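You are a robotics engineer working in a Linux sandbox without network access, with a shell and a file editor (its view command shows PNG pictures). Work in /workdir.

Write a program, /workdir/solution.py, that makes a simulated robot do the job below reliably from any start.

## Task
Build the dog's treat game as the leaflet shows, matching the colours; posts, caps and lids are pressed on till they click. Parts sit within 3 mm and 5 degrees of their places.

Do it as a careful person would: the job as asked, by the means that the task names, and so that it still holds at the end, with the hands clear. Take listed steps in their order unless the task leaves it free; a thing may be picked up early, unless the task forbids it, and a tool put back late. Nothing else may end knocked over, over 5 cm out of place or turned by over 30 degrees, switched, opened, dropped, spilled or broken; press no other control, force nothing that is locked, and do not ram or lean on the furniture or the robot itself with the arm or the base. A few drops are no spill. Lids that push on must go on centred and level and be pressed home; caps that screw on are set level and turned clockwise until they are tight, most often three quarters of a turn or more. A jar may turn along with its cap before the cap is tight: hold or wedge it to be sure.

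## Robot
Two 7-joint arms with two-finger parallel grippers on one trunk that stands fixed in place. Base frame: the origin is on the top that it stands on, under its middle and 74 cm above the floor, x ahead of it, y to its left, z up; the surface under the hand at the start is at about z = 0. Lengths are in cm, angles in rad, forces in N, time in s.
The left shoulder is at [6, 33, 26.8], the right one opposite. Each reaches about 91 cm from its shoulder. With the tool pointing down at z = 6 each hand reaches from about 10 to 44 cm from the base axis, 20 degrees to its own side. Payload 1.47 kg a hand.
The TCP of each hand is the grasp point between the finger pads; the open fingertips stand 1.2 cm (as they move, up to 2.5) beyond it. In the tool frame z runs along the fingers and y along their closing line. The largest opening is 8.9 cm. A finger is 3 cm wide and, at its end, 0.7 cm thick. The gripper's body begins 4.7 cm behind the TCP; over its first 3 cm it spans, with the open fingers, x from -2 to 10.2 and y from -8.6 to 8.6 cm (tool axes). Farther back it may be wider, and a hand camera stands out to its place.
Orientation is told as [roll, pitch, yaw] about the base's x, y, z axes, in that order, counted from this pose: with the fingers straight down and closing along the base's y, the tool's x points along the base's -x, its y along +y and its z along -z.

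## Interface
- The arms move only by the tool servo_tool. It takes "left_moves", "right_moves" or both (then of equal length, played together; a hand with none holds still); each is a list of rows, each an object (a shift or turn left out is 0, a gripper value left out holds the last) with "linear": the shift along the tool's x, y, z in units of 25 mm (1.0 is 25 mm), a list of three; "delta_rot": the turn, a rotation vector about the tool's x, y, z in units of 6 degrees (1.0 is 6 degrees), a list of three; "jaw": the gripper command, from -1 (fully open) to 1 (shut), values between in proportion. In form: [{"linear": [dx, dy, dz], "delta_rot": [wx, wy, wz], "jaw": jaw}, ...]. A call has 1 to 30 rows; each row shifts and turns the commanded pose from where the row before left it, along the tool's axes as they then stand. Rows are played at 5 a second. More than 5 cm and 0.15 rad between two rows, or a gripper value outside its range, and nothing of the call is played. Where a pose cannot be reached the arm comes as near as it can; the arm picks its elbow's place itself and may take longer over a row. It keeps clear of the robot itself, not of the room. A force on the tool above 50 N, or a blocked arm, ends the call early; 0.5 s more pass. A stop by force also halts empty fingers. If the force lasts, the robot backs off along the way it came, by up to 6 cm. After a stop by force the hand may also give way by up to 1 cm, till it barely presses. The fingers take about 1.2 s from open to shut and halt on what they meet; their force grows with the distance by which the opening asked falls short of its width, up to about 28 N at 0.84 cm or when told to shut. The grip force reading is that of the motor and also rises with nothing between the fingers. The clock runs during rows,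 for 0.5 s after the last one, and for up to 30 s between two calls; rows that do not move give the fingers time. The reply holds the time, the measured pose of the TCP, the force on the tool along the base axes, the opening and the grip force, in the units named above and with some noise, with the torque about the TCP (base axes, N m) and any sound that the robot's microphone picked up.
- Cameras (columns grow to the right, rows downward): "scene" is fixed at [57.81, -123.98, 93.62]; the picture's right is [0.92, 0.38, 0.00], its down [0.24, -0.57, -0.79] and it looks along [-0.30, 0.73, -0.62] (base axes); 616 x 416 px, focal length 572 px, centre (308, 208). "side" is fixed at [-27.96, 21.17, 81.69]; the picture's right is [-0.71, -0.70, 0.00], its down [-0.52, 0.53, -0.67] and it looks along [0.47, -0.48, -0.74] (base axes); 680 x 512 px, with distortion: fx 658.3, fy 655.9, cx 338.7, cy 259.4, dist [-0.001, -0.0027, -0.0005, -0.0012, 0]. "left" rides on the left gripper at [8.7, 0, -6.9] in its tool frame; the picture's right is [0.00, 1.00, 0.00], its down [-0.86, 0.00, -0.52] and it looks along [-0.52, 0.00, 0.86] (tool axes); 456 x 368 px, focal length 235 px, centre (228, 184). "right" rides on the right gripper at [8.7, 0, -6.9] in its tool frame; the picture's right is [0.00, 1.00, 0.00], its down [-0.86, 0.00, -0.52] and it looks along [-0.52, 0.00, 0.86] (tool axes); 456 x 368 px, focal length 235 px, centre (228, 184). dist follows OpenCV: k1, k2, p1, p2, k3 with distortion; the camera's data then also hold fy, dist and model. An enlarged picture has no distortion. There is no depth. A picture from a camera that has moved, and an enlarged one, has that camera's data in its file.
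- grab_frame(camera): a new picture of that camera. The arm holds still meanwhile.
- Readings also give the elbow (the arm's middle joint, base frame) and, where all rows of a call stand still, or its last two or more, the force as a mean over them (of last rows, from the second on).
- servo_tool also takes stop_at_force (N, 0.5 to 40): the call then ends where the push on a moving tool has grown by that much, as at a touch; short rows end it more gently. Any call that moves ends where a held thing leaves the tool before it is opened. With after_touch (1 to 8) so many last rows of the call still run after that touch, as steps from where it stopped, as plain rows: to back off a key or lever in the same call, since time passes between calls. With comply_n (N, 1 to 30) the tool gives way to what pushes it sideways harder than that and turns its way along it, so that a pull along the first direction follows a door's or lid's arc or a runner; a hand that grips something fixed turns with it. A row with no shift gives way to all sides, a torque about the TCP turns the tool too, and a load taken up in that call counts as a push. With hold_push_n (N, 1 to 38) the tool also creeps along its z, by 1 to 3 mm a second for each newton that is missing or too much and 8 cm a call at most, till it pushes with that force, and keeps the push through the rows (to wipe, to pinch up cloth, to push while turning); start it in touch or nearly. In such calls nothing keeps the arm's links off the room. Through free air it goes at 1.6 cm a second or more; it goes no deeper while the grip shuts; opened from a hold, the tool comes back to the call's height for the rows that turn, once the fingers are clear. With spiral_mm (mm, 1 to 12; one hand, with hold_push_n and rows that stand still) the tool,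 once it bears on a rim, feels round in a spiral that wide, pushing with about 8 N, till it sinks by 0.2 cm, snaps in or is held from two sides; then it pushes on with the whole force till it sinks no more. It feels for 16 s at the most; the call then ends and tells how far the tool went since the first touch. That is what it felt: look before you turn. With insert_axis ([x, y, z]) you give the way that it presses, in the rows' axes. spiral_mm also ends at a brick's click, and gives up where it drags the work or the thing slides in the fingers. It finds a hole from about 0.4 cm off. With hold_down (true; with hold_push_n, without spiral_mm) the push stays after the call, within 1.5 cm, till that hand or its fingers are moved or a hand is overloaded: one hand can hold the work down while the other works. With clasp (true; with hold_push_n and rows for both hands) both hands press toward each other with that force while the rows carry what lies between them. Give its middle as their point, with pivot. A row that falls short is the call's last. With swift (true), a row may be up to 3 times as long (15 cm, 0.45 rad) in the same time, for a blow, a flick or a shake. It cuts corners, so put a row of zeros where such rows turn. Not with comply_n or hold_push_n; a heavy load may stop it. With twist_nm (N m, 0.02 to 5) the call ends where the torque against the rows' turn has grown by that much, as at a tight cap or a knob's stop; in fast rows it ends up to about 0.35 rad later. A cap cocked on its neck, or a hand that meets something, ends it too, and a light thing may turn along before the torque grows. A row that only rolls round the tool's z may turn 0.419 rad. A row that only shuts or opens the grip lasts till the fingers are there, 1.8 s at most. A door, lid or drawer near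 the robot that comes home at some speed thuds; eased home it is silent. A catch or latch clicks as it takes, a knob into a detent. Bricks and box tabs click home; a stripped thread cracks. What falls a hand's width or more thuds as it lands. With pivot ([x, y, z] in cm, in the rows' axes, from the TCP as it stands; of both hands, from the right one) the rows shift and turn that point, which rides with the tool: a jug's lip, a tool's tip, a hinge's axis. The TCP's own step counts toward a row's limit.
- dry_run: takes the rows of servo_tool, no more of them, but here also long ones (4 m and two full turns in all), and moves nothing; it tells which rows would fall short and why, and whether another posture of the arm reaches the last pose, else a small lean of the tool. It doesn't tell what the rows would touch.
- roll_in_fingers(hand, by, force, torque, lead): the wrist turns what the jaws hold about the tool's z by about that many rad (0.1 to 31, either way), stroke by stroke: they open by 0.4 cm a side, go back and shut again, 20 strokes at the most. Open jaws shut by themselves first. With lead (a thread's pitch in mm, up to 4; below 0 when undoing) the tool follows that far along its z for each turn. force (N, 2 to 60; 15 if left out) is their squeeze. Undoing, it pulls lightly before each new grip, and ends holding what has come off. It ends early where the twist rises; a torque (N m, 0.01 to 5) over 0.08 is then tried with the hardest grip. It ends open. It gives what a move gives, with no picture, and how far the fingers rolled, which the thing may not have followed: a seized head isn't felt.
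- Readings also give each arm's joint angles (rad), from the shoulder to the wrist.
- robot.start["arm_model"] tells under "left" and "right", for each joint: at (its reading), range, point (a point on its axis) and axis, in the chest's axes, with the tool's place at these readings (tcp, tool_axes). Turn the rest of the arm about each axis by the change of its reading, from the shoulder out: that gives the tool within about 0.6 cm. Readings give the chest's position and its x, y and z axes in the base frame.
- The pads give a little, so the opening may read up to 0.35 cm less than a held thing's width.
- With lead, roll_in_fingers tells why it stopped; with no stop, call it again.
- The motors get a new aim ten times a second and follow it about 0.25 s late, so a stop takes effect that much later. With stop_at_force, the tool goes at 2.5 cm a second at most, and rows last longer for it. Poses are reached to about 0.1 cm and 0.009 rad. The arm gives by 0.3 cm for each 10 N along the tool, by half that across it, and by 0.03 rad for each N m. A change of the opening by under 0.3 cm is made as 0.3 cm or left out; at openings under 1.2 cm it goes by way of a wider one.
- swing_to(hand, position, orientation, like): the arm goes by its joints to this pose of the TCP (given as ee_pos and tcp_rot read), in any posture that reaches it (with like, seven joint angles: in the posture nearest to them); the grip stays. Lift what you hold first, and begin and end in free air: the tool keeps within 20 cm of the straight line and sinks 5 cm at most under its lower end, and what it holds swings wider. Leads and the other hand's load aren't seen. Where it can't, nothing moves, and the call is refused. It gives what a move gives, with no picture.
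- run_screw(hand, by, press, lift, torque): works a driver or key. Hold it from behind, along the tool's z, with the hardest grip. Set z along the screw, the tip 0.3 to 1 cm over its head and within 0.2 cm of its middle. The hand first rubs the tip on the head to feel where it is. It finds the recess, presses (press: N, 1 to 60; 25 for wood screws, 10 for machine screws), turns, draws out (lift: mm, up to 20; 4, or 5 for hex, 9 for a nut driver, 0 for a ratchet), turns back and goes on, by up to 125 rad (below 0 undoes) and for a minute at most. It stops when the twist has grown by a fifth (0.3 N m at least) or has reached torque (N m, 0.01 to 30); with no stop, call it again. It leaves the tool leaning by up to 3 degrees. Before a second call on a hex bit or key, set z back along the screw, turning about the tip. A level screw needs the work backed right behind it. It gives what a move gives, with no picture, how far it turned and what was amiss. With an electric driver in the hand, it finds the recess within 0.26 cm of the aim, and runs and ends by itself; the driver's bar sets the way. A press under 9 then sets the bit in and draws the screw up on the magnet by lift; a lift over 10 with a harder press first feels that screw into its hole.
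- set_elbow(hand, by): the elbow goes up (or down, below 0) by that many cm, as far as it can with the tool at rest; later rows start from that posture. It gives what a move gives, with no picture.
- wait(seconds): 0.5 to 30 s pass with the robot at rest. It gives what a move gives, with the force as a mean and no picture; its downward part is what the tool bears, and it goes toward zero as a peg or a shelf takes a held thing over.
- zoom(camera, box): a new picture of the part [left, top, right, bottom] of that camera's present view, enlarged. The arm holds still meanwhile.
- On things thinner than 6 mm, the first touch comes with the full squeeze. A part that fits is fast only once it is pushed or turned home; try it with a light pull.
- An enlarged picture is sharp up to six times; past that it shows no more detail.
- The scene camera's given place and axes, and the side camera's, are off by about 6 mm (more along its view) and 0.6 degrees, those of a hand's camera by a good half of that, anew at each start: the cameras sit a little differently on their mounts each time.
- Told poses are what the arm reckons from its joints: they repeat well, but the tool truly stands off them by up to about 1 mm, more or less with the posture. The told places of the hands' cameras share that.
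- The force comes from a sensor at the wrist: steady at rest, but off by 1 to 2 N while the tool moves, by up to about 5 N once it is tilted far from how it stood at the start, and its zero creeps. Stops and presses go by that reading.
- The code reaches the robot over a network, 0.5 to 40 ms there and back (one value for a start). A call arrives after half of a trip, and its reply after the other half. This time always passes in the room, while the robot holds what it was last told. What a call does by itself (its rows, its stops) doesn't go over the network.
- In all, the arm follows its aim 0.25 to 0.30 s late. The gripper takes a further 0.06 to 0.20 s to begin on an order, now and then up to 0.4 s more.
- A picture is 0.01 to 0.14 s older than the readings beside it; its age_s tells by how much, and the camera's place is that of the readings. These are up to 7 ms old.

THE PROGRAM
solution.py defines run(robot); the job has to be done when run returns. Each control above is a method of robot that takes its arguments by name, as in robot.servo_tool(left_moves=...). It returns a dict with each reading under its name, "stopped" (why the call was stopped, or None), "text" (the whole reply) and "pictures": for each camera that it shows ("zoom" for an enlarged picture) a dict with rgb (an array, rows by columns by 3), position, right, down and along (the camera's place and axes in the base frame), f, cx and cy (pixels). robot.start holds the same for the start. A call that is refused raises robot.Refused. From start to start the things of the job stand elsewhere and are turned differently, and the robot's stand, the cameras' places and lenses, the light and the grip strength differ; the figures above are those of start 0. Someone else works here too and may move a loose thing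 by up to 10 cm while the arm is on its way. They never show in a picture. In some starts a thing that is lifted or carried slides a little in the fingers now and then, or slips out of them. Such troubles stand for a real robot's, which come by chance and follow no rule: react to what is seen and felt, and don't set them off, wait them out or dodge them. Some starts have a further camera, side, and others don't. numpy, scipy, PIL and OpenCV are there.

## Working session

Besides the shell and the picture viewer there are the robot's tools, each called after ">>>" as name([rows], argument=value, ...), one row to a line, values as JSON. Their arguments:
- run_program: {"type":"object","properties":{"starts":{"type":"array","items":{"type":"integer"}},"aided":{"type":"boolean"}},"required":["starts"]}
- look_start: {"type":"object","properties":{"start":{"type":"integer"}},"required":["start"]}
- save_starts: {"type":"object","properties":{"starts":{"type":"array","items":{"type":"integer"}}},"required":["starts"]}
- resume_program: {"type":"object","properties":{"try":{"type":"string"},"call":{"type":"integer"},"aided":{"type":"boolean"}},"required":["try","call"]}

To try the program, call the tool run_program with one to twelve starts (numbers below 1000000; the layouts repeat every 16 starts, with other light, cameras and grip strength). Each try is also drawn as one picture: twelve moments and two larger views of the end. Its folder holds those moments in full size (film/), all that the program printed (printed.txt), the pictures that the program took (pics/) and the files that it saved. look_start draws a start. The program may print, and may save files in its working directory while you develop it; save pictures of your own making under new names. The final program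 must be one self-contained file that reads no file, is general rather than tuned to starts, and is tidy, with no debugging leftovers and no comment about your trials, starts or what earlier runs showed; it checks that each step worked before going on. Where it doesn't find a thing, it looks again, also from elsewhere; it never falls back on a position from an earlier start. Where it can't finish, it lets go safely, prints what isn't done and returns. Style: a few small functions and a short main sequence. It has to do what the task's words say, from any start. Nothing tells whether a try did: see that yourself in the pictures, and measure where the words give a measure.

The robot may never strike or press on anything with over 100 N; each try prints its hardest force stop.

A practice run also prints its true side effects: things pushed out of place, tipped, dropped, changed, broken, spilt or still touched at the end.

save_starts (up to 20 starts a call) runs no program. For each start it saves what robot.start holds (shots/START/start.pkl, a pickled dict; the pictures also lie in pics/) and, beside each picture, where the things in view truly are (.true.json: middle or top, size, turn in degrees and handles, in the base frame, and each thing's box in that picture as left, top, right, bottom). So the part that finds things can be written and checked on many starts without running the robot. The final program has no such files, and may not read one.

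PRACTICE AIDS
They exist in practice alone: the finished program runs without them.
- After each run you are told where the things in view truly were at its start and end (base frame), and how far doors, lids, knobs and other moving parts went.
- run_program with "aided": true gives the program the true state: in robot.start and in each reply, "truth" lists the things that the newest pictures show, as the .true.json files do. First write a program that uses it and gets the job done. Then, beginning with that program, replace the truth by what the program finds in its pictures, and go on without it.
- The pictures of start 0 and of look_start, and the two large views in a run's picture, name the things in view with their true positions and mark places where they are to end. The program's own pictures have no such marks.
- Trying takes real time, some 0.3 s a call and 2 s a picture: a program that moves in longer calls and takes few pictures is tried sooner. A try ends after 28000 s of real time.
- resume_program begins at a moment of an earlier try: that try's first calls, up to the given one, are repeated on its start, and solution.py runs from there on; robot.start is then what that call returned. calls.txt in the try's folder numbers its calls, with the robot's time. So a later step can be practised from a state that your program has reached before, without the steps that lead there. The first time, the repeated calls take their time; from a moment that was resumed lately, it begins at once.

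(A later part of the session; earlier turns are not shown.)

```bash
cd /workdir && cat src/d_arm.py src/e_bench.py
```

```text
# ---------------------------------------------------------------- the arms

class Trouble(Exception):
    """A step did not work; it may be tried again after a new look."""


def rows_along(poses, step, bend):
    """Rows of servo_tool that lead through the poses, in whole mm and half degrees as the arm takes them."""
    rows, now = [], poses[0]
    for a, b in zip(poses, poses[1:]):
        change = inv(a) @ b
        n = int(max(norm(change[:3, 3]) / step, norm(turn_of(change)) / bend)) + 1
        for share in np.arange(1, n + 1) / n:
            rest = inv(now) @ a @ pose(change[:3, 3] * share, turn_of(change) * share)
            way, degrees = (rest[:3, 3] * 10).round() / 10, (np.degrees(turn_of(rest)) * 2).round() / 2
            rows.append({'linear': (way / 2.5).tolist(), 'delta_rot': (degrees / 6).tolist()})
            now = now @ pose(way, np.radians(degrees))
    return rows


class Arm:
    REACH = 63.5    # from the shoulder to the wrist
    INWARD = 1.3    # how far it can swing toward the middle and stay well clear of the trunk

    def __init__(self, robot, side):
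        self.robot, self.side = robot, side
        self.sign = 1 if side == 'left' else -1
        self.shoulder = np.array([6., 33. * self.sign, 0.])
        self.mount_error, self.calibrated, self.parked, self.clicks = np.eye(4), False, False, 0
        self.load = self.held = None    # what it holds, and the pose of that in the tool's frame
        self.mishaps = []               # poses at which something went wrong
        self.beyond = []                # poses that turned out to be out of reach
        self.table_hues = [TABLE_HUE] * 2   # as expected, and then as each picture of its camera has shown it
        self.read(robot.start)

    def read(self, reply):
        def reading(name):
            return np.array(reply[f'{self.side}_{name}'])
        self.pose = pose(reading('ee_pos'), Rotation.from_euler('xyz', reading('tcp_rot')).as_rotvec()) @ turn(y=np.pi)
        self.gap, self.joints = float(reading('finger_gap')), reading('joint angles')
        self.clicks += 'snap' in reply['text']
        log_reply(self, reply)  #D

    def call(self, control, **arguments):
        """Uses one of the robot's controls; returns why it was cut short, if it was."""
        try:
            reply = getattr(self.robot, control)(**arguments)
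        except self.robot.Refused as refusal:
            raise Trouble(str(refusal)) from refusal
        self.read(reply)
        if self.load and (self.gap < 1 or 'left the tool' in str(reply['stopped'])):
            self.load.pose, self.load = pose(self.pose[:3, 3] * (1, 1, 0)), None
            raise Trouble('it slipped out of the fingers')
        if self.load:
            self.load.pose = self.pose @ self.held
        return reply['stopped']

    def play(self, rows, **options):
        self.parked = False
        for i in range(0, len(rows), 30):
            stopped = self.call('servo_tool', **{self.side + '_moves': rows[i:i + 30]}, **options)
            if stopped:
                return stopped

    def move(self, *poses, step=3.5, bend=0.13, **options):
        return self.play(rows_along([self.pose, *poses], step, bend), **options)

    def go(self, *poses, within=0.8, **options):
        """Moves through free air, and makes sure of arriving."""
        stopped = self.move(*poses, **options)
        if stopped or norm((self.pose - poses[-1])[:3, 3]) > within:
            self.fail(poses[-1], stopped or f'the {self.side} hand fell short of its aim')

    def fail(self, T, reason):
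        self.mishaps.append(T)
        raise Trouble(reason)

    def grip(self, gap):
        self.play([{'jaw': float(np.clip(1 - 2 * gap / 8.9, -1, 1))}])

    def look(self):
        self.call('wait', seconds=0.6)
        picture = self.robot.grab_frame(camera=self.side)['pictures'][self.side]
        self.table_hues.append(commonest_hue(picture['rgb']))
        return View(picture, self)

    def zoom(self, view, points, margin=0.8):
        """An enlarged picture of these points; view is the camera's present one."""
        uv = np.clip(view.project(points), 0, view.size)
        span = np.ptp(uv, axis=0) + 2 * margin * view.scale(points.mean(0))
        size = view.size * np.clip((span / view.size).max(), 0.2, 1)
        corner = np.clip((uv.min(0) + uv.max(0) - size) / 2, 0, view.size - size)
        reply = self.robot.zoom(camera=self.side, box=[int(v) for v in (*corner, *(corner + size))])
        return View(reply['pictures']['zoom'], self)

    def polar(self, T):
        """Radius, azimuth and height about the shoulder; the wrist's twist; the fingers' lean."""
        x, y, z = T[:3, 3] - self.shoulder
        azimuth = np.arctan2(y, x)
        R = turn(z=-azimuth) @ T @ turn(x=np.pi)
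        axis = np.cross((0, 0, 1), R[:3, 2])
        lean = axis * np.arccos(np.clip(R[2, 2], -1, 1)) / max(norm(axis), 1e-9)
        return np.r_[np.hypot(x, y), azimuth, z, turn_of(turn(*-lean) @ R)[2], lean[:2]]

    def from_polar(self, radius, azimuth, z, twist=0., lean_x=0., lean_y=0.):
        return (pose(self.shoulder, (0, 0, azimuth)) @ pose((radius, 0, z), (lean_x, lean_y, 0))
                @ turn(z=twist) @ turn(x=np.pi))

    def clear_of_trunk(self, azimuth, margin=0.):
        return self.sign * np.clip(self.sign * azimuth, margin - self.INWARD, 2)

    def wrist(self, T):
        """The pose of the wrist's middle joint for this pose of the tool; it turns about its y."""
        W = T @ shift(z=-24.7)
        return W @ turn(z=heading_of((self.shoulder - W[:3, 3])[:2] @ W[:2, :3])) @ shift(x=7.6)

    def stretch(self, T):
        """How far out and how far up from the shoulder the wrist then is."""
        x, y, z = moved(turn(z=-heading_of(T[:3, 3] - self.shoulder)), self.wrist(T)[:3, 3] - self.shoulder)
        return np.sign(x) * np.hypot(x, y), z - 26.8

    def headroom(self, T):
        """How far the hand can rise from this pose."""
        out, up = self.stretch(T)
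        return np.sqrt(max(self.REACH ** 2 - out ** 2, 0)) - up

    def strain(self, T):
        """A cost for poses that twist or straighten the wrist, stretch the arm, or fold it till the elbow swings."""
        (out, up), (twist, _, lean_in) = self.stretch(T), self.polar(T)[3:]
        swing = np.interp(np.hypot(out, up), (10.3, 12, 15), (0.6, 0.35, 0))
        x, y, _ = moved(T, [(0, 0, -8), (9, 0, -9)]).T     # the hand's body and its camera
        from_columns = min(np.hypot(x - self.shoulder[0], abs(y) - abs(self.shoulder[1])) - (13.8, 10))
        if (out < 7 or np.hypot(out, up) < 10.3 or abs(twist) + swing > 2.75 or self.headroom(T) < 15
                or from_columns < 0 or any(unlike(T, old) < 0.4 for old in self.beyond)):
            return np.inf
        mishaps = sum(max(0, 2 - unlike(T, old)) for old in self.mishaps)
        return (0.2 * twist ** 2 + 4 * max(0, -lean_in) * (out < 38) + max(0, out - 48) / 10 + 10 * swing
                + 3 * max(0, 1.5 - from_columns) + 4 * mishaps)

    def arc(self, start, goal, height):
        """Poses that lead up to height, or as near as the arm can, round the shoulder and down to goal."""
        a, b = self.polar(start), self.polar(goal)
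        if start is self.pose:
            wound = self.sign * self.joints[6]
            a[3] = wound + wrap(a[3] - wound)
        a[2], b[2] = max(a[2], height), max(b[2], height)
        poses = [self.from_polar(*v) for v in np.linspace(a, b, 9)]
        return [shift(z=min(0, self.headroom(T))) @ T for T in poses] + [goal]

    def rise(self, height):
        """Lifts the hand to that height, or as near as it reaches; slantwise if the other arm is in the way."""
        def missing(height):
            return min(height - self.pose[2, 3], self.headroom(self.pose))

        if missing(height) > 0.5:
            self.move(shift(z=missing(height)) @ self.pose)
        if missing(min(height, 26)) > 2:
            ways = [moved(turn(z=self.polar(self.pose)[1] - self.sign * aside), (-slant, 0, 1)) * missing(height)
                    for slant, aside in product((0.5, 1, 1.6), (0, 0.8, 1.6, -0.8))]
            way = next((way for way in ways if self.reaches([shift(*way) @ self.pose])), ways[0])
            self.go(shift(*way) @ self.pose, within=2, stop_at_force=6)

    def sweep(self, T):
        """How far the arm has to swing round its shoulder to get the hand there."""
        now, then = (heading_of(self.wrist(end)[:3, 3] - self.shoulder) for end in (self.pose, T))
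        return abs(wrap(then - now))

    def travel(self, goal, height=32., within=0.8):
        """Goes up, round the shoulder and down. The elbow sags on a long way round, so it is raised in between."""
        self.raise_elbow(if_over=0.4)
        self.rise(height)
        self.untangle()
        *legs, last = np.split(self.arc(self.pose, goal, height), (4, 7, 9) if self.sweep(goal) > 0.7 else ())
        for leg in legs:
            self.go(*leg, within=np.inf)
            self.raise_elbow(if_over=0.4)
        self.go(*last, within=within)

    def reaches(self, poses, any_posture=False):
        """Whether the hand gets through these poses; with any_posture it is enough that it can take the last one."""
        try:
            text = self.robot.dry_run(**{self.side + '_moves': rows_along([self.pose, *poses], 100, 3)})['text']
        except self.robot.Refused:
            return False
        if 'every row is in reach' not in text: log('   dry', len(poses), text[:700])  #D
        return 'every row is in reach' in text or any_posture and 'another posture' in text

    def raise_elbow(self, if_over=0.):
        """Lifts the elbow as high as it goes, if the upper arm has rolled by over that angle."""
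        if abs(self.joints[2]) >= if_over:
            self.call('set_elbow', hand=self.side, by=30)

    def untangle(self):
        """Swings back to the plain posture if the upper arm or the wrist has turned over; tells whether it did."""
        if max(abs(self.joints[[2, 4]])) > 1.7:
            self.rise(31)
            for azimuth in (self.clear_of_trunk(self.polar(self.pose)[1]), 0.):
                with suppress(Trouble):
                    self.call('swing_to', hand=self.side, position=self.from_polar(38, azimuth, 42)[:3, 3].tolist(),
                              orientation=[0, 0, wrap(azimuth + np.pi)], like=[azimuth, -0.3, 0, 1.6, 0, 1.9, 0])
                    log('untangled', self.joints)  #D
                    return True
        return False

    def park(self, away_from):
        spots = [self.from_polar(28, azimuth * self.sign, 45) for azimuth in (0.25, 0.7, 1.2)]
        self.travel(next((T for T in spots if norm((T[:3, 3] - away_from)[:2]) > 36), spots[-1]), height=42)
        self.parked = True


# ---------------------------------------------------------------- what stands where

CLASH = 40.     # the cost of a pose in which the hand would touch another thing


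class Bench:
    """The arms, the kit as last seen, and the pictures that show which space is free."""

    def __init__(self, robot):
        self.robot = robot
        self.arms = [Arm(robot, side) for side in ('left', 'right')]
        self.arm = self.arms[0]     # the one in use
        self.board, self.parts = Thing('board', 'wood'), parts_in_order()
        self.overviews = []

    def others(self, thing):
        return [other for other in (self.board, *self.parts) if other is not thing and other.pose is not None]

    def seat(self, part):
        return self.board.pose @ part.place

    def in_place(self, part, shift_limit, turn_limit):
        errors = [inv(T) @ part.pose @ shift(*part.middle) for T in alike(part, self.seat(part))]
        error = min(errors, key=lambda T: norm(turn_of(T)))
        log('error', part, error[:3, 3] - part.middle, np.degrees(turn_of(error)))  #D
        return (norm(error[:3, 3] - part.middle) < shift_limit
                and norm(turn_of(error)[:3 if part.kind.symmetry else 2]) < turn_limit)

    def use(self, arm):
        for other in self.arms:
            if other is not arm and not other.parked:
                self.arm = other
                other.park(self.board.centre())
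        self.arm = arm
        return arm

    def overview(self, point, aside=0.):
        """A picture of that spot from high above, from so far to the side."""
        def cost(arm):
            distance = arm.polar(pose(point))[0]
            return 0.2 * abs(distance - 36) + max(0, distance - 58) + 8 * arm.parked

        arm = self.use(min(self.arms, key=cost))
        distance, bearing = arm.polar(pose(point))[:2]
        radius, lean = (np.interp(distance, (15, 30, 52, 72), v) for v in ((33, 37, 44, 60), (-0.1, 0.05, 0.45, 0.5)))
        azimuth = arm.clear_of_trunk(bearing, abs(aside) / (radius + 6)) + aside / (radius + 6)
        sideways = distance * np.sin(bearing - azimuth) / 80
        arm.travel(arm.from_polar(radius, azimuth, 36, 0, sideways, -lean), 36, within=np.inf)
        return arm.look()

    def close_ups(self, points, aside=17):
        """Enlarged pictures of these points from two sides."""
        views = (self.overview(points.mean(0), side * aside) for side in (-1, 1))
        return [view.arm.zoom(view, points) for view in views]

    def fit_board(self, views, spread=ON_TABLE, **options):
        """Finds the board anew near where it was, with the posts and caps that are fast on it."""
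        board = self.board
        board.pose = before = pose((*board.pose[:2, 3], 0), (0, 0, heading_of(board.pose[:, 0])))
        riders = [part for part in self.parts if part.clicked and part.name != 'lid']
        share = fit(board, views, self.others(board), spread, riders=riders, **options)
        log_fit(self, board, views, share)  #D
        if share < 0.55:
            board.pose = before
        return share >= 0.55

    def look_at_board(self):
        view = self.overview(self.board.centre())
        if not self.fit_board([view], spread=ROUGHLY, reach=2):
            self.board.pose = next(search(self.board, [view], [], self.board.centre(), 25), self.board.pose)
            if not self.fit_board([view], spread=ROUGHLY, reach=2):
                raise Trouble('the board was not made out')
        return view

    def calibrate(self, arm):
        """Finds how the hand's camera sits on its mount, from pictures of the board."""
        arm.grip(0)
        views = []
        for x, twist in ((-8, -1.5), (8, -1.5), (0, 0), (8, 1.5), (-8, 1.5)):
            spot = self.board.pose @ shift(x, 2, BOARD_TOP)
            radius, azimuth = arm.polar(spot)[:2]
            arm.travel(arm.from_polar(min(radius, 62), azimuth, 21, twist), 21 if views else 32, within=np.inf)
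            views.append(arm.look())
            views.append(arm.zoom(views[-1], moved(spot, square(5, 0))))
        if not self.fit_board(views, spread=(1, 1, 0.01, 0.001, 0.001, 0.1), reach=1.2,
                              camera_spread=(0.4, 0.4, 0.4, 0.01, 0.01, 0.01)):
            arm.mount_error = np.eye(4)
            raise Trouble('the board is not where it was')
        arm.calibrated = True
        log('mount', arm.mount_error[:3, 3], np.degrees(turn_of(arm.mount_error)))  #D

    def find(self, part, views, around, radius, rests=(np.eye(4),), least=0.45):
        """Looks for a loose part where it was, or near by in one of these rests; else it keeps its old pose."""
        before, others = part.pose, self.others(part)
        starts = [] if before is None else [before]
        starts += [T @ turn(z=yaw) for rest in rests for T in search(part, views, others, around, radius, rest)
                   for yaw in ((0, 0.5, -0.5) if part.name == 'post' and T[2, 2] > 0.9 else (0,))]
        views = [view for view in views if view.arm.calibrated] or views
        share = fit_best(part, starts, views, others, at_rest(part))
        log('find', part, share, None if part.pose is None else part.centre())  #D
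        if share < least:
            part.pose = before
        return share >= least

    def update_others(self, part, view):
        """Notes where the other loose parts in this view are now; they may have been moved or knocked over."""
        for other in self.others(part)[1:]:
            if not other.base and view.sees(other.points()) > 0.8 and not self.find(other, [view], other.centre(), 12):
                self.find(other, [view], other.centre(), 18, other.rests(), least=0.75)

    def unseen(self, points):
        """Which of these points no overview showed to be free."""
        return sum(sample(view.free, view.project(points)) for view in self.overviews) < 0.5

    def rooms(self, points, part, within=3):
        """Yields the room that is left between these points and each other thing near them."""
        for other in self.others(part):
            radius = norm(other.corners - other.middle, axis=1).max()
            near = points[norm(points - other.centre(), axis=1) < radius + within]
            if len(near):
                yield outside(other.hull(), near).max(1).min()

    def room(self, points, part):
        """The room between these points and the nearest other thing, or the robot's body."""
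        return min([room_to_body(points), *self.rooms(points, part, within=10)])

    def crowding(self, arm, T, gap, part):
        """A cost for how near the hand and wrist come to other things, and to space that was not seen to be free."""
        points = np.vstack([moved(T, hand_points(gap)), moved(arm.wrist(T), WRIST_POINTS)])
        if points[:, 2].min() < 0.1:
            return np.inf
        cost = sum(2 * max(0, 1.5 - room) ** 2 + CLASH * (room < 0.2) for room in self.rooms(points, part))
        to_body, to_other_arm = room_to_body(points), norm((points - arm.shoulder * (1, -1, 1))[:, :2], axis=1).min()
        cost += 3 * max(0, 1.5 - to_body) ** 2 + CLASH * (to_body < -1) + 4 * max(0, 14.5 - to_other_arm)
        points = points[::3]
        unknown = np.sum(self.unseen(points) & self.unseen(points * (1, 1, 0)) & (points[:, 2] < 30))
        return cost + min(3 * unknown, CLASH + unknown / 2)


def find_board(bench):
    """Looks out from both hands and from the fixed cameras, turning further till the board shows."""
    robot, board, views = bench.robot, bench.board, []
    for arm in bench.arms:
        arm.rise(34)
        arm.grip(0)
    for azimuth in (0, 0.6, -0.4):
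        for bench.arm in bench.arms:
            bench.arm.travel(bench.arm.from_polar(33, azimuth * bench.arm.sign, 45, 0, 0, -0.54), 42)
            bench.arm.raise_elbow()
            views.append(bench.arm.look())
        views += [View(robot.grab_frame(camera=name)['pictures'][name])
                  for name in ('scene', 'side') if name in robot.start['pictures']]
        board.pose = next(search(board, views, [], np.array([35, 0, 0]), 75, least=0.35), None)
        if board.pose is not None:
            return views
    raise Trouble('the board was not found')


def survey(bench):
    """Finds the board and the parts round it."""
    views = find_board(bench)
    views += [bench.overview(moved(bench.board.pose, (x, -4, 0))) for x in (28, -28)]
    views.append(bench.look_at_board())
    bench.calibrate(bench.arm)
    for part in bench.parts:
        bench.find(part, [view for view in views if view.arm], bench.board.centre(), 60)
    for view in views:
        table = cv2.morphologyEx(view.maps['table'], cv2.MORPH_OPEN, np.ones((5, 5)))
        view.free = np.maximum(table, cv2.dilate(np.float32(view.paint(bench.others(None)) > 0), np.ones((7, 7))))
    bench.overviews = views


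def examine(bench, part, view):
    """Makes out how the part lies that was glimpsed in this view: from two more sides, or four if it is hidden."""
    around = part.centre() + square(norm(part.corners - part.middle, axis=1).max() + 3, -3, 3)
    views, others, starts = [view] + bench.close_ups(around), bench.others(part), [part.pose]
    if any(hides(other.hull(), close.told[:3, 3], part.centre()[None]) for other in others for close in views[1:]):
        views += bench.close_ups(around, aside=32)
    for rest in part.rests():
        starts += list(search(part, views, others, part.centre(), 6, rest, np.arange(0, 15, 0.9)))[:1]
    starts += [T @ turn(x=lean) for T in starts[1:] for lean in (0.35, -0.35) if part.name != 'tube']
    fit_best(part, starts, views, others, ANYHOW, reach=1.2)
    share = fit(part, views, others, ANYHOW)
    orient(part, views[1:])
    log_fit(bench, part, views, share, part.pose)  #D
    part.settle()
    return share > 0.45


def locate(bench, part):
    """Looks for a part that may lie anywhere and anyhow: first where it was, then round the board."""
    bench.arm.grip(0)
    bench.look_at_board()
    part.rest_on(None)
    part.in_the_open = False
    last = bench.seat(part) if part.pose is None else part.pose
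    ring = moved(bench.board.pose, np.vstack([(0, 0, 0), lathe((28, 0), n=6), lathe((50, 0), n=8)]))
    ring = ring[~bench.unseen(ring)]
    for spot in [last[:3, 3] * (1, 1, 0), *sorted(ring, key=lambda spot: norm(spot - last[:3, 3]))]:
        view, others = bench.overview(spot), bench.others(part)
        starts = [T for rest in part.rests() for T in search(part, [view], others, spot, 35, rest, (0, BOARD_TOP, 14))]
        if (fit_best(part, [bench.seat(part), *starts], [view], others, ON_TABLE) > 0.3
                and examine(bench, part, view)):
            break
    else:
        part.pose = last
        raise Trouble('it was not found')
    bench.update_others(part, view)
    if bench.in_place(part, *((2, np.inf) if part.clicked else (0.5, 0.1))):
        part.rest_on(bench.board)
    else:
        part.clicked = False
```

```bash
cd /workdir && cat src/f_plan.py
```

```text
# ---------------------------------------------------------------- planning

@dataclass
class Plan:
    arm: Arm
    grasp: np.ndarray       # the tool's pose at the part
    release: np.ndarray     # the tool's pose at the part's new place
    move: str               # 'build' it in, 'stand' it on the table, or 'push' or 'drag' it into the open


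def width_of(part):
    """A cup is taken by its knob while it stands, else by its rim."""
    return 5. if part.name == 'cup' and not part.upright() else part.kind.width


def tilt_of(up):
    """The tilt of the hand at which this direction in the tool's frame points up."""
    return np.arctan2(up[0], -up[2])


def lowest_tip(T, gap):
    return moved(T, box(*finger_boxes(gap)[0]))[:, 2].min()


def grasps(part):
    """Yields poses of the tool that take the part, each with a cost."""
    frame, width, grips = part.pose, width_of(part), [part.kind.grip]
    if not part.upright():
        grips = {'post': (9., 4.), 'tube': (7.8, 2.3)}.get(part.name, [0.25])[:1 if frame[2, 2] < -0.7 else 2]
    if frame[2, 2] < -0.7 and part.name != 'cup':
        frame = frame @ shift(z=part.height) @ turn(x=np.pi)
    if part.name in ('post', 'cap'):
        yaws = np.arange(0, 2 * np.pi, np.pi / 2)
    else:
        yaws = np.arange(0, 2 * np.pi, np.pi / 6) + (heading_of(frame[2]) if abs(frame[2, 2]) < 0.99 else 0)
    holds = [(grip, yaw, 0.5 * (grips[0] - grip)) for grip, yaw in product(grips, yaws)]
    if part.name == 'tube' and part.upright():  # beside its pins, or else above them
        holds = [(grips[0], half + off, 3.8 * abs(off)) for half in (0, np.pi) for off in (0, 0.3, -0.3)]
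        holds += [(7.7, yaw, 15) for yaw in yaws]
    floor = BOARD_TOP if part.in_well() else part.lowest()
    for (grip, yaw, cost), tilt in product(holds, (0, 0.15, -0.15, 0.3, -0.3, 0.45, -0.52, 0.6, 0.75, 0.9, 1.05)):
        T = frame @ turn(z=yaw) @ hand_pose((0, 0, 0), 0)
        angle = wrap(tilt - tilt_of(T[2]))
        if abs(T[2, 1]) > 0.45 or abs(angle) > 2.2:
            continue
        tips = (1.2 * np.sin(angle), 0, grip + 1.4 * abs(np.sin(angle)) + max(0, -np.cos(angle)))
        T = frame @ turn(z=yaw) @ hand_pose(tips, 0, angle) @ shift(z=-tip_depth(width))
        yield shift(z=max(0, floor + 0.25 - lowest_tip(T, width))) @ T, cost + 10 * abs(tilt) + 10 * abs(T[2, 1])


def before(grasp):
    return grasp @ shift(z=-9)


def into_game(bench, part, grasp):
    """The poses of the tool that put the part, so grasped, in its place, each with a cost."""
    held = inv(grasp) @ part.pose
    over_pins = part.name == 'tube' and abs(held[1, 0]) > 0.4
    if over_pins or not part.upright() or abs(tilt_of(held[:, 2])) > part.kind.most_tilt:
        return []
    return [(T @ inv(held), 0) for T in alike(part, bench.seat(part))]


def free_places(bench, part, arm):
    """The best few places on the table where the hand has room to tilt far both ways, each with a cost."""
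    seat, places = bench.seat(part)[:3, 3], []
    builder = min(bench.arms, key=lambda other: norm(other.shoulder - seat))
    for radius, azimuth in product((36, 42, 49), arm.sign * np.arange(-arm.INWARD, 1.7, 0.14)):
        spot = arm.from_polar(radius, azimuth, 0)[:3, 3]
        room = bench.room(spot + [(0, 0, 1)], part)
        if room > 5 and not bench.unseen(spot + lathe((0, 0), (4, 0), (8, 0), n=8)).any():
            cost = (max(0, 10 - room) + 0.05 * norm(spot - part.centre()) + 0.05 * norm(spot - seat)
                    + max(0, norm(spot - builder.shoulder) - 56))
            for twist in (1.3, -1.3, 0)[:3 if radius > 45 else 2]:
                place = arm.from_polar(radius, azimuth, 0, twist)
                tilted = [shift(z=3) @ place @ turn(y=tilt) for tilt in (-0.52, 1.05)]
                more = sum(arm.strain(T) + bench.crowding(arm, T, 7, part) for T in tilted)
                places.append((place, cost + more + abs(twist)))
    return sorted(places, key=lambda place: place[1])[:8]


def onto_table(part, grasp, places):
    """Yields poses of the tool that set the part down, turned toward upright as far as the hand can, with costs."""
    held, now = inv(grasp) @ part.pose, tilt_of(grasp[2])
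    needed = wrap(tilt_of(held[:, 2]) - now)
    for turned in (needed, 0, np.pi / 2, -np.pi / 2):
        tilt, left = now + turned, abs(wrap(needed - turned))
        T = hand_pose((0, 0, 0), 0, tilt)
        height = -moved(T @ held, part.corners)[:, 2].min()
        fall = max(0, 0.15 - height - lowest_tip(T, width_of(part)))
        facing = turn(z=np.pi * (wrap(needed - turned) < -0.5))     # so that the next turn goes the roomy way
        if -1.1 < tilt < 1.1 and fall < 0.8 and (turned == needed or left < abs(needed) + 0.01 > 0.5):
            for place, cost in places:
                release = shift(z=height + fall) @ place @ facing @ turn(y=tilt)
                yield release, cost + 12 * left + 5 * fall + 2 * abs(tilt)


def best_lift(bench, part, move, limit, settled):
    """The way to lift the part with the most room and the least strain; once settled, the hand would rather stay."""
    if room_to_body(part.points() * (1, 1, 0) + (0, 0, 9.7)) < 0 and limit < np.inf:     # it is under the plate
        return None
    takes = [(cost + arm.strain(T) + 3 * arm.parked - 10 * (settled and unlike(arm.pose, before(T)) < 1), arm, T)
             for T, cost in grasps(part) for arm in bench.arms]
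    places = lru_cache(lambda arm: free_places(bench, part, arm))
    best, least, width = None, limit if move == 'build' else np.inf, width_of(part)
    for cost, arm, grasp in sorted(takes, key=lambda take: take[0]):
        if cost < min(least, limit):
            cost += max(bench.crowding(arm, T, width + 2, part) for T in (grasp, before(grasp)))
        if cost < min(least, limit):
            releases = into_game(bench, part, grasp) if move == 'build' else onto_table(part, grasp, places(arm))
            for release, more in releases:
                total = cost + more + arm.strain(release)
                if total < least:
                    total += bench.crowding(arm, release, width + 1, part)
                if total < least:
                    best, least = Plan(arm, grasp, release, move), total
    if best: best.total = least  #D
    return best


def free_ways(bench, part):
    """Yields shifts that take the part past the other things to where a hand can grip it, each with a cost."""
    points = part.points() + (0, 0, 1.2 if part.in_well() else 0.4)
    plain = [(T, cost) for T, cost in grasps(part) if cost < 5]
    least_room = min(0, bench.room(points, part) - 0.1)
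    for bearing, length in product(np.arange(0, 2 * np.pi, np.pi / 8), (3.5, 7, 13)):
        way = moved(turn(z=heading_of(bench.board.pose[:, 0]) + bearing), (length, 0, 0))
        if bench.room(np.vstack([points + way * share for share in np.linspace(0.2, 1, 8)]), part) > least_room:
            spot, footprint = (part.centre() + way) * (1, 1, 0), (points + way) * (1, 1, 0) + (0, 0, 1)
            unknown = bench.unseen(np.vstack([spot + lathe((4, 0), (8, 0), n=8), spot - way / 2 + square(3, 0)]))
            there = [(shift(*way) @ T, cost) for T, cost in plain]
            taking = min([CLASH] + [cost + arm.strain(T) + bench.crowding(arm, T, width_of(part) + 2, part)
                                    for (T, cost), arm in product(there, bench.arms) if arm.strain(T) < CLASH])
            cramped = 4 * max(0, 6 - bench.room(footprint, part)) + 3 * max(0, 10 - room_to_body(footprint))
            yield way, taking + cramped + 3 * unknown.sum() + 0.3 * length


def touches(part, way):
    """Yields poses of the shut fingertips behind the part or one of its ends, or on its top if that is low."""
    ahead, middle, low, top = way / norm(way), part.centre() * (1, 1, 0), part.lowest(), part.points()[:, 2].max()
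    end = part.pose[:3, 2] * (1, 1, 0) * (part.height / 2 - 1.5)
    tips = [('drag', middle + (0, 0, top + 0.5), 5)] if top - low < 4.5 and not part.in_well() else []
    for side, z in product((0, 1, -1) if norm(np.cross(ahead, end)) > 2.5 else (0,), (low + 0.7, BOARD_TOP + 0.4)):
        line = middle + side * end + (0, 0, z) - np.outer(np.arange(9, 0, -0.1), ahead)
        gaps = outside(part.hull(), line).max(1)
        if low < z < top - 0.7 and gaps.min() < 0:
            tips += [('push', line[np.argmax(gaps < gap)], 10 * abs(side)) for gap in (1.4, 2.3)]
    for (move, tip, cost), yaw, tilt in product(tips, np.arange(0, 2 * np.pi, np.pi / 4), (0, 0.3, 0.6)):
        T = hand_pose(tip + (0, 0, 1.5 * np.sin(tilt)), heading_of(way) + yaw, tilt) @ shift(z=-tip_depth(0))
        yield move, T, cost + 10 * tilt + 3 * abs(np.sin(2 * yaw))


def best_slide(bench, part):
    """The best way to get the part into the open without taking hold of it."""
    slides = [(cost + more + 3 * arm.parked, Plan(arm, T, shift(*way) @ T, move))
              for way, cost in free_ways(bench, part) for move, T, more in touches(part, way) for arm in bench.arms]
    best, least = None, np.inf
    for cost, plan in sorted(slides, key=lambda slide: slide[0]):
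        arm, poses = plan.arm, [before(plan.grasp), *np.linspace(plan.grasp, plan.release, 9)]
        if cost < least and outside(part.hull(), moved(plan.grasp, hand_points(0))).max(1).min() > 0.3:
            cost += arm.strain(plan.grasp) + arm.strain(plan.release)
            if cost < least and all(bench.crowding(arm, T, 0, part) < min(CLASH / 2, least - cost) for T in poses):
                best, least = plan, cost + max(bench.crowding(arm, T, 0, part) for T in poses)
    if best: best.total = least  #D
    return best


def plan_move(bench, part, settled):
    """Plans to take the part to its place; failing that, to stand it on a better spot or to slide it to one."""
    detours = [] if part.in_the_open else [('stand', CLASH), ('slide', CLASH)]
    for move, limit in (('build', CLASH), *detours, ('build', np.inf), ('stand', np.inf)):
        for _ in range(8):
            plan = best_slide(bench, part) if move == 'slide' else best_lift(bench, part, move, limit, settled)
            if not plan:
                break
            arm = bench.use(plan.arm)
            there = [*arm.arc(arm.pose, before(plan.grasp), 32), plan.grasp]
            down = [shift(z=z) @ plan.release for z in (12, 9, 6, 3, 0)]
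            onward, last = (down[::-1], []) if move == 'slide' else (arm.arc(plan.grasp, down[0], 26)[:-2], down)
            if arm.reaches(there + onward) and arm.reaches(there + onward + last, any_posture=True):
                log('plan', part, arm.side, plan.total, plan.move, arm.polar(plan.grasp), arm.polar(plan.release))  #D
                return plan
            if settled or not arm.untangle():
                arm.beyond.append(plan.release if arm.reaches(there + onward[:1]) else plan.grasp)
                log('no reach', arm.side, plan.total, arm.polar(plan.grasp), arm.polar(plan.release), arm.beyond[-1] is plan.grasp)  #D
    raise Trouble('no hand can move it')
```

```bash
cd /workdir && cat src/g_steps.py
```

```text
# ---------------------------------------------------------------- the steps

LEAN = 0.11     # of a part as its first edge goes in


def approach(bench, part, plan, gap):
    """Brings the hand before the part; where space is tight, it comes down slowly and stops at a touch."""
    arm, goal = plan.arm, before(plan.grasp)
    arm.grip(gap)
    if bench.crowding(arm, goal, gap, part) < 3:
        arm.travel(goal)
    else:
        arm.travel(arm.arc(arm.pose, goal, 32)[-2], within=np.inf)
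        arm.go(goal, step=0.5, stop_at_force=6)


def aim(bench, part):
    """Brings an open hand over the part and returns a plan that rests on a close look at it."""
    plan = plan_move(bench, part, settled=False)
    for _ in range(4):
        arm = plan.arm
        if plan.move in ('push', 'drag'):
            return plan
        if plan.move == 'build' and not arm.calibrated:
            bench.calibrate(arm)
        approach(bench, part, plan, width_of(part) + 2)
        view = arm.look()
        if not bench.find(part, [view], part.centre(), 13):
            arm.fail(plan.grasp, 'it is not where it was')
        bench.update_others(part, view)
        close = arm.zoom(view, moved(part.pose, part.corners))
        share = fit(part, [close], bench.others(part), at_rest(part), reach=0.4)
        orient(part, [close])
        part.settle()
        log_fit(bench, part, [close], share)  #D
        plan = plan_move(bench, part, settled=True)
        if share > 0.4 and plan.arm is arm and unlike(arm.pose, before(plan.grasp)) < 1:
            return plan
    plan.arm.fail(plan.grasp, 'it was not made out')


def pick(bench, part, plan):
    """Takes the part, if a last look still shows it between the fingers, and lifts it a little."""
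    arm, width, expected = plan.arm, width_of(part), part.pose
    arm.grip(width + 2)
    arm.go(before(plan.grasp))
    arm.go(plan.grasp @ shift(z=-4), stop_at_force=6)
    share = fit(part, [arm.look()], bench.others(part), ON_TABLE)
    change, part.pose = norm(part.centre() - moved(expected, part.middle)), expected
    log('last look', share, change)  #D
    if share < 0.3 or change > 0.6:
        arm.fail(plan.grasp, 'it is not where it was')
    arm.go(plan.grasp, step=0.5, stop_at_force=5)
    arm.grip(0)
    if abs(arm.gap - width) > 0.45:
        arm.fail(plan.grasp, f'the fingers closed to {arm.gap:.1f} cm')
    held, part.taken_from = inv(arm.pose) @ part.pose, part.pose
    arm.load, arm.held = part, shift(y=-moved(held, (0, 0, inv(held)[2, 3]))[1]) @ held
    if arm.move(shift(z=3) @ arm.pose, step=1, stop_at_force=8):
        arm.load = None
        arm.fail(plan.grasp, 'it is stuck')


def carry(bench, part, goal):
    """Carries the part just high enough to clear the kit, and higher where the way was not seen to be free."""
    arm = bench.arm
    height = 17 + norm(moved(arm.held, part.corners), axis=1).max()
    if any(bench.crowding(arm, T, part.kind.width, part) > 1 for T in arm.arc(arm.pose, goal, height)[:-1]):
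        height = 33
    log('carry', height)  #D
    arm.travel(goal, height)


def let_go(arm, room):
    arm.load = None
    arm.grip(arm.gap + room)
    arm.go(arm.pose @ shift(z=-4), shift(z=4) @ arm.pose @ shift(z=-4.5), step=2, within=np.inf)


def set_down(bench, part, release):
    arm = bench.arm
    carry(bench, part, shift(z=9) @ release)
    arm.raise_elbow()
    arm.go(shift(z=3) @ release, step=2, stop_at_force=6)
    arm.move(shift(z=-0.3) @ release, step=0.25, stop_at_force=2.5)
    log('set down', (arm.pose - release)[:3, 3], arm.joints)  #D
    part.pose = release @ arm.held
    part.settle(0.7)
    let_go(arm, 1.6)


def mate_of(bench, part):
    """The post that a cap goes on, or the tube that a lid goes on."""
    name = {'cap': 'post', 'lid': 'tube'}.get(part.name)
    return next((other for other in bench.parts if other.name == name and other.place[0, 3] == part.place[0, 3]), None)


def sight(bench, part):
    """From above its place, measures how the part lies in the hand and where exactly it has to go."""
    arm, mate = bench.arm, mate_of(bench, part)
    view = arm.look()
    slid = [shift(z=-way) @ part.pose for way in np.arange(0, part.height - part.kind.grip, 0.8)]
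    close = arm.zoom(view, np.vstack([moved(T, part.corners) for T in slid]))
    spread = ROLLS_IN_HAND if part.name == 'tube' else IN_HAND
    share = fit_best(part, slid, [close], bench.others(part), spread, axes=arm.pose)
    if part.name == 'post':
        orient(part, [close])
    log_fit(bench, part, [close], share, inv(arm.pose) @ part.pose, arm.held)  #D
    if share < 0.4 or not part.upright():
        raise Trouble('it was not made out in the hand')
    arm.held = inv(arm.pose) @ part.pose
    below = arm.zoom(view, moved(bench.seat(part), square(3, part.kind.depth)))
    if not bench.fit_board([view, below], spread=(1, 1, 0.1, 0.003, 0.003, 0.1)):
        raise Trouble('the board is not where it was')
    if part.name in ('post', 'cup'):
        fit(bench.board, [below], bench.others(bench.board), (0.2, 0.2, 0.01, 0.001, 0.001, 0.001), 0.2)
        log_fit(bench, bench.board, [below], 0.)  #D
    seat = bench.seat(part)
    if mate:
        share = fit(mate, [below], bench.others(mate), (0.3, 0.3, 0.03, 0.02, 0.003, 0.01), 0.4, seat)
        log_fit(bench, mate, [below], share, inv(bench.seat(mate)) @ mate.pose)  #D
        if share > 0.4:
            seat[:2, 3] = moved(mate.pose, (0, 0, mate.height))[:2]
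    return seat


def leaning(part, seat, held, way, lean, aside, height):
    """The tool's pose with the part's edge on that side so far beside and above where it goes in."""
    edge, aside = shift(*way * abs(part.kind.edge)), way * aside * np.sign(part.kind.edge)
    return (seat @ edge @ shift(*aside) @ shift(z=part.kind.depth + height)
            @ turn(*np.cross((0, 0, 1), way) * lean) @ inv(held @ edge))


def ways_to_lean(bench, part, seat, held):
    """The sides to which the part can lean as it goes in; first the one with the most room and the least strain."""
    arm, ways = bench.arm, lathe((1, 0), n=8)
    inward = 1 if arm.stretch(seat @ inv(held))[0] > 35 else -1

    def cost(way):
        T = leaning(part, seat, held, way, LEAN, 0, 1)
        return (min(CLASH, arm.strain(T)) + bench.crowding(arm, T, arm.gap, part)
                + 0.3 * inward * norm(moved(seat, way) - arm.shoulder))

    return sorted({'cup': ways, 'lid': ways[::4]}.get(part.name, ways[1::2]), key=cost)


def insert(bench, part, seat, attempt):
    """Dips one edge of the leaning part in, draws it against the wall, rights it and lowers it."""
    arm, kind, held = bench.arm, part.kind, bench.arm.held
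    if kind.symmetry:
        seat = max(alike(part, seat), key=lambda T: np.trace(T.T[:3, :3] @ (arm.pose @ held)[:3, :3]))
    else:
        held = held @ turn(z=heading_of((inv(arm.pose @ held) @ seat)[:, 0]))
    way, lean = ways_to_lean(bench, part, seat, held)[attempt % 2], LEAN * bool(kind.edge)
    start, wall, dip = (-0.4, 0.25, -0.45 - 0.07 * part.height) if attempt else (-0.25, 0.18, -0.45)
    at = partial(leaning, part, seat, held, way)

    def height():
        return moved(inv(seat) @ arm.pose @ held, way * abs(kind.edge))[2] - kind.depth

    def where(what):  #D
        T = inv(seat @ shift(*way * abs(kind.edge)) @ shift(z=kind.depth)) @ arm.pose @ held @ shift(*way * abs(kind.edge))  #D
        log(what, way, T[:3, 3] * 10, np.degrees(turn_of(T)))  #D
    arm.go(at(0, 0, height()), at(0, 0, 4), at(lean, start, 2), step=2)
    arm.go(at(lean, start, 0.5), step=0.5, stop_at_force=10)
    where('over')  #D
    if kind.edge:
        arm.move(at(lean, start, dip), step=0.1, stop_at_force=3)
        where('dipped')  #D
        dip = height()
        arm.move(at(lean, wall, dip), at(0, wall, dip), step=0.1, bend=0.02, stop_at_force=10)
        where('righted')  #D
    arm.move(at(0, 0, min(height(), 0.5) - 0.1), at(0, 0, -kind.depth - 0.4), step=0.2,
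             stop_at_force=15 if kind.press_gap else 4)
    where('lowered')  #D
    return height() < min(-0.5 * kind.depth, 0.6 - kind.depth)


def put_in(bench, part, release):
    """Brings the held part to its place in the game."""
    arm, clicks = bench.arm, bench.arm.clicks
    back = release[:3, 2] / release[2, 2] if part.kind.press_gap else np.array([0, 0, 1])
    above = shift(*back * part.kind.hover) @ shift(z=part.kind.depth) @ release
    carry(bench, part, above)
    for attempt in range(4):
        if insert(bench, part, sight(bench, part), attempt):
            part.rest_on(bench.board)
            let_go(arm, 1.2)
            part.clicked = arm.clicks > clicks
            return
        arm.go(shift(z=above[2, 3] - arm.pose[2, 3]) @ arm.pose, above, step=2)
        arm.call('wait', seconds=4)     # a tube that was touched swings for a while
    arm.fail(release, 'it did not go in')


def press_home(bench, part):
    """Presses on the part with the fingertips, harder each time, till it clicks."""
    arm, gap, clicks = bench.arm, part.kind.press_gap, bench.arm.clicks
    top = np.r_[moved(part.pose, (0, 0, part.height))[:2], part.kind.seat + part.height]
    row = heading_of(bench.board.pose[:, 0])
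    quarter = np.pi / 2 * round(wrap(heading_of(arm.pose[:, 0]) - row) / (np.pi / 2))
    home = hand_pose(top + (0, 0, tip_depth(gap)), row + quarter)
    arm.grip(gap)
    arm.travel(shift(z=2) @ home, arm.pose[2, 3])
    for force in (5, 22, 32, 40):
        arm.move(shift(z=-1.8) @ home, step=0.2, stop_at_force=force)
        log('pressed', force, arm.pose[2, 3] - home[2, 3], arm.clicks - clicks)  #D
        if arm.clicks > clicks or abs(arm.pose[2, 3] - home[2, 3]) > 0.65:     # it is on the rim, or gone
            break
    arm.go(shift(z=6) @ home, step=2, within=np.inf)
    part.presses += 1
    part.clicked = arm.clicks > clicks


def seen_in_place(bench, part, views):
    part.pose = seat = min(alike(part, bench.seat(part)), key=lambda T: norm(T - part.pose))
    share = fit(part, views, bench.others(part), SEATED, reach=0.4)
    log_fit(bench, part, views, share)  #D
    good, part.pose = share > 0.5 and bench.in_place(part, 0.5, np.radians(5)), seat
    return good


def slide(bench, part, plan):
    """Pushes or drags the part into the open with the shut fingertips, and sees where it has got to."""
    arm = plan.arm
    approach(bench, part, plan, 0)
    arm.go(plan.grasp, step=0.5, stop_at_force=5)
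    if plan.move == 'drag':
        rows = [{}] * 9 + rows_along([arm.pose, plan.release], step=0.7, bend=0.1)
        arm.play(rows, hold_push_n=6, insert_axis=(-arm.pose[2, :3]).tolist(), stop_at_force=15)
    else:
        arm.move(plan.release, step=0.5, stop_at_force=8)
    log('slid', (arm.pose - plan.release)[:3, 3])  #D
    part.pose = shift(*(arm.pose - plan.grasp)[:2, 3]) @ part.pose
    withdraw(bench)
    locate(bench, part)


def move_on(bench, part):
    """Takes the part to its place, or one step nearer to that."""
    plan = aim(bench, part)
    if plan.move != 'build':
        plan.arm.mishaps.append(plan.grasp)     # so that a move that did not help is not made again
    if plan.move in ('push', 'drag'):
        return slide(bench, part, plan)
    pick(bench, part, plan)
    (put_in if plan.move == 'build' else set_down)(bench, part, plan.release)
    part.in_the_open = part.upright()


def make_room(bench, part):
    """If the part cannot go straight to its place, first builds in its neighbours of the same step that can."""
    def ready(part):
        return not part.base and best_lift(bench, part, 'build', CLASH, settled=False)

    for other in bench.others(part):
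        if other.name == part.name:
            now, then = (norm((T[:3, 3] - part.centre())[:2]) for T in (other.pose, bench.seat(other)))
            if now < 16 < then and not ready(part) and ready(other):
                persist(bench, build_in, other)


def build_in(bench, part):
    """Puts the part in its place, presses it home and checks it there."""
    log('=====', part)  #D
    if not part.base:
        make_room(bench, part)
    for _ in range(6):
        if not part.base:
            move_on(bench, part)
    if not part.base:
        raise Trouble('it did not stand up')
    if part.kind.press_gap and not part.clicked:
        press_home(bench, part)
    arm = bench.arm
    view = arm.look()
    bench.fit_board([view])
    if not seen_in_place(bench, part, [arm.zoom(view, moved(bench.seat(part), part.corners))]):
        raise Trouble('it does not sit in its place')
    if part.kind.press_gap and not part.clicked:
        if part.presses < 3:
            raise Trouble('it did not click')
        print(f'{part}: it is pressed right down, but no click was heard')
    arm.rise(26)
    arm.raise_elbow()
    part.done = True


def withdraw(bench):
    """After trouble: lifts the hand clear, and puts back what it still holds."""
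    arm = bench.arm
    arm.call('wait', seconds=1.5)
    if not arm.load and 0.5 < arm.gap < 7:
        arm.grip(arm.gap + 1.5)
    if arm.pose[2, 3] < 28:
        arm.move(arm.pose @ shift(z=0 if arm.load else -4), step=2)
        arm.rise(31)
    arm.untangle()
    arm.raise_elbow()
    if arm.load:
        part = arm.load
        releases = [(part.taken_from @ inv(arm.held), -10), *onto_table(part, arm.pose, free_places(bench, part, arm))]
        set_down(bench, part, min(releases, key=lambda release: release[1] + arm.strain(release[0]))[0])


def persist(bench, step, part=None, tries=12):
    """Does the step, starting afresh after any trouble; tells whether it got done."""
    for arm in bench.arms:
        arm.mishaps, arm.beyond = [], []
    for attempt in range(tries + 1):
        try:
            if attempt:
                withdraw(bench)
            if attempt < tries:
                if part and (attempt or part.pose is None or not part.upright()):
                    locate(bench, part)
                step(bench, part) if part else step(bench)
                return True
        except (Trouble, bench.robot.Refused) as trouble:
            print(f'{part or "the kit"}: {trouble}')
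            log_trouble(bench, part, trouble)  #D
    return False


def check(bench):
    """Takes a last look from two sides, and marks as lost what has left its place."""
    bench.arm.grip(0)
    bench.look_at_board()
    views = bench.close_ups(moved(bench.board.pose, box((-14.5, 14.5), (-8.5, 8.5), (0, 14))))
    bench.fit_board(views)
    lost = [part for part in bench.parts if part.name not in ('post', 'tube') and not seen_in_place(bench, part, views)]
    log('out of place', *lost)  #D
    for part in lost:
        part.base, part.local, part.done = None, None, False


def clear_hands(bench):
    arm = bench.use(bench.arm)
    if arm.load:    # it could not be put back, so it is lowered on the spot
        arm.move(shift(z=-arm.load.lowest()) @ arm.pose, step=0.5, stop_at_force=3)
        let_go(arm, 1.6)
    arm.park(bench.board.centre())


def run(robot):
    bench = Bench(robot)
    if persist(bench, survey, tries=3):
        for _ in range(3):
            if not all(part.done or persist(bench, build_in, part) for part in bench.parts):
                break
            persist(bench, check, tries=2)
            if all(part.done for part in bench.parts):
                break
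        persist(bench, clear_hands, tries=2)
    missing = [str(part) for part in bench.parts if not part.done]
    print('Not done: ' + ', '.join(missing) if missing else 'The game is built.')
```

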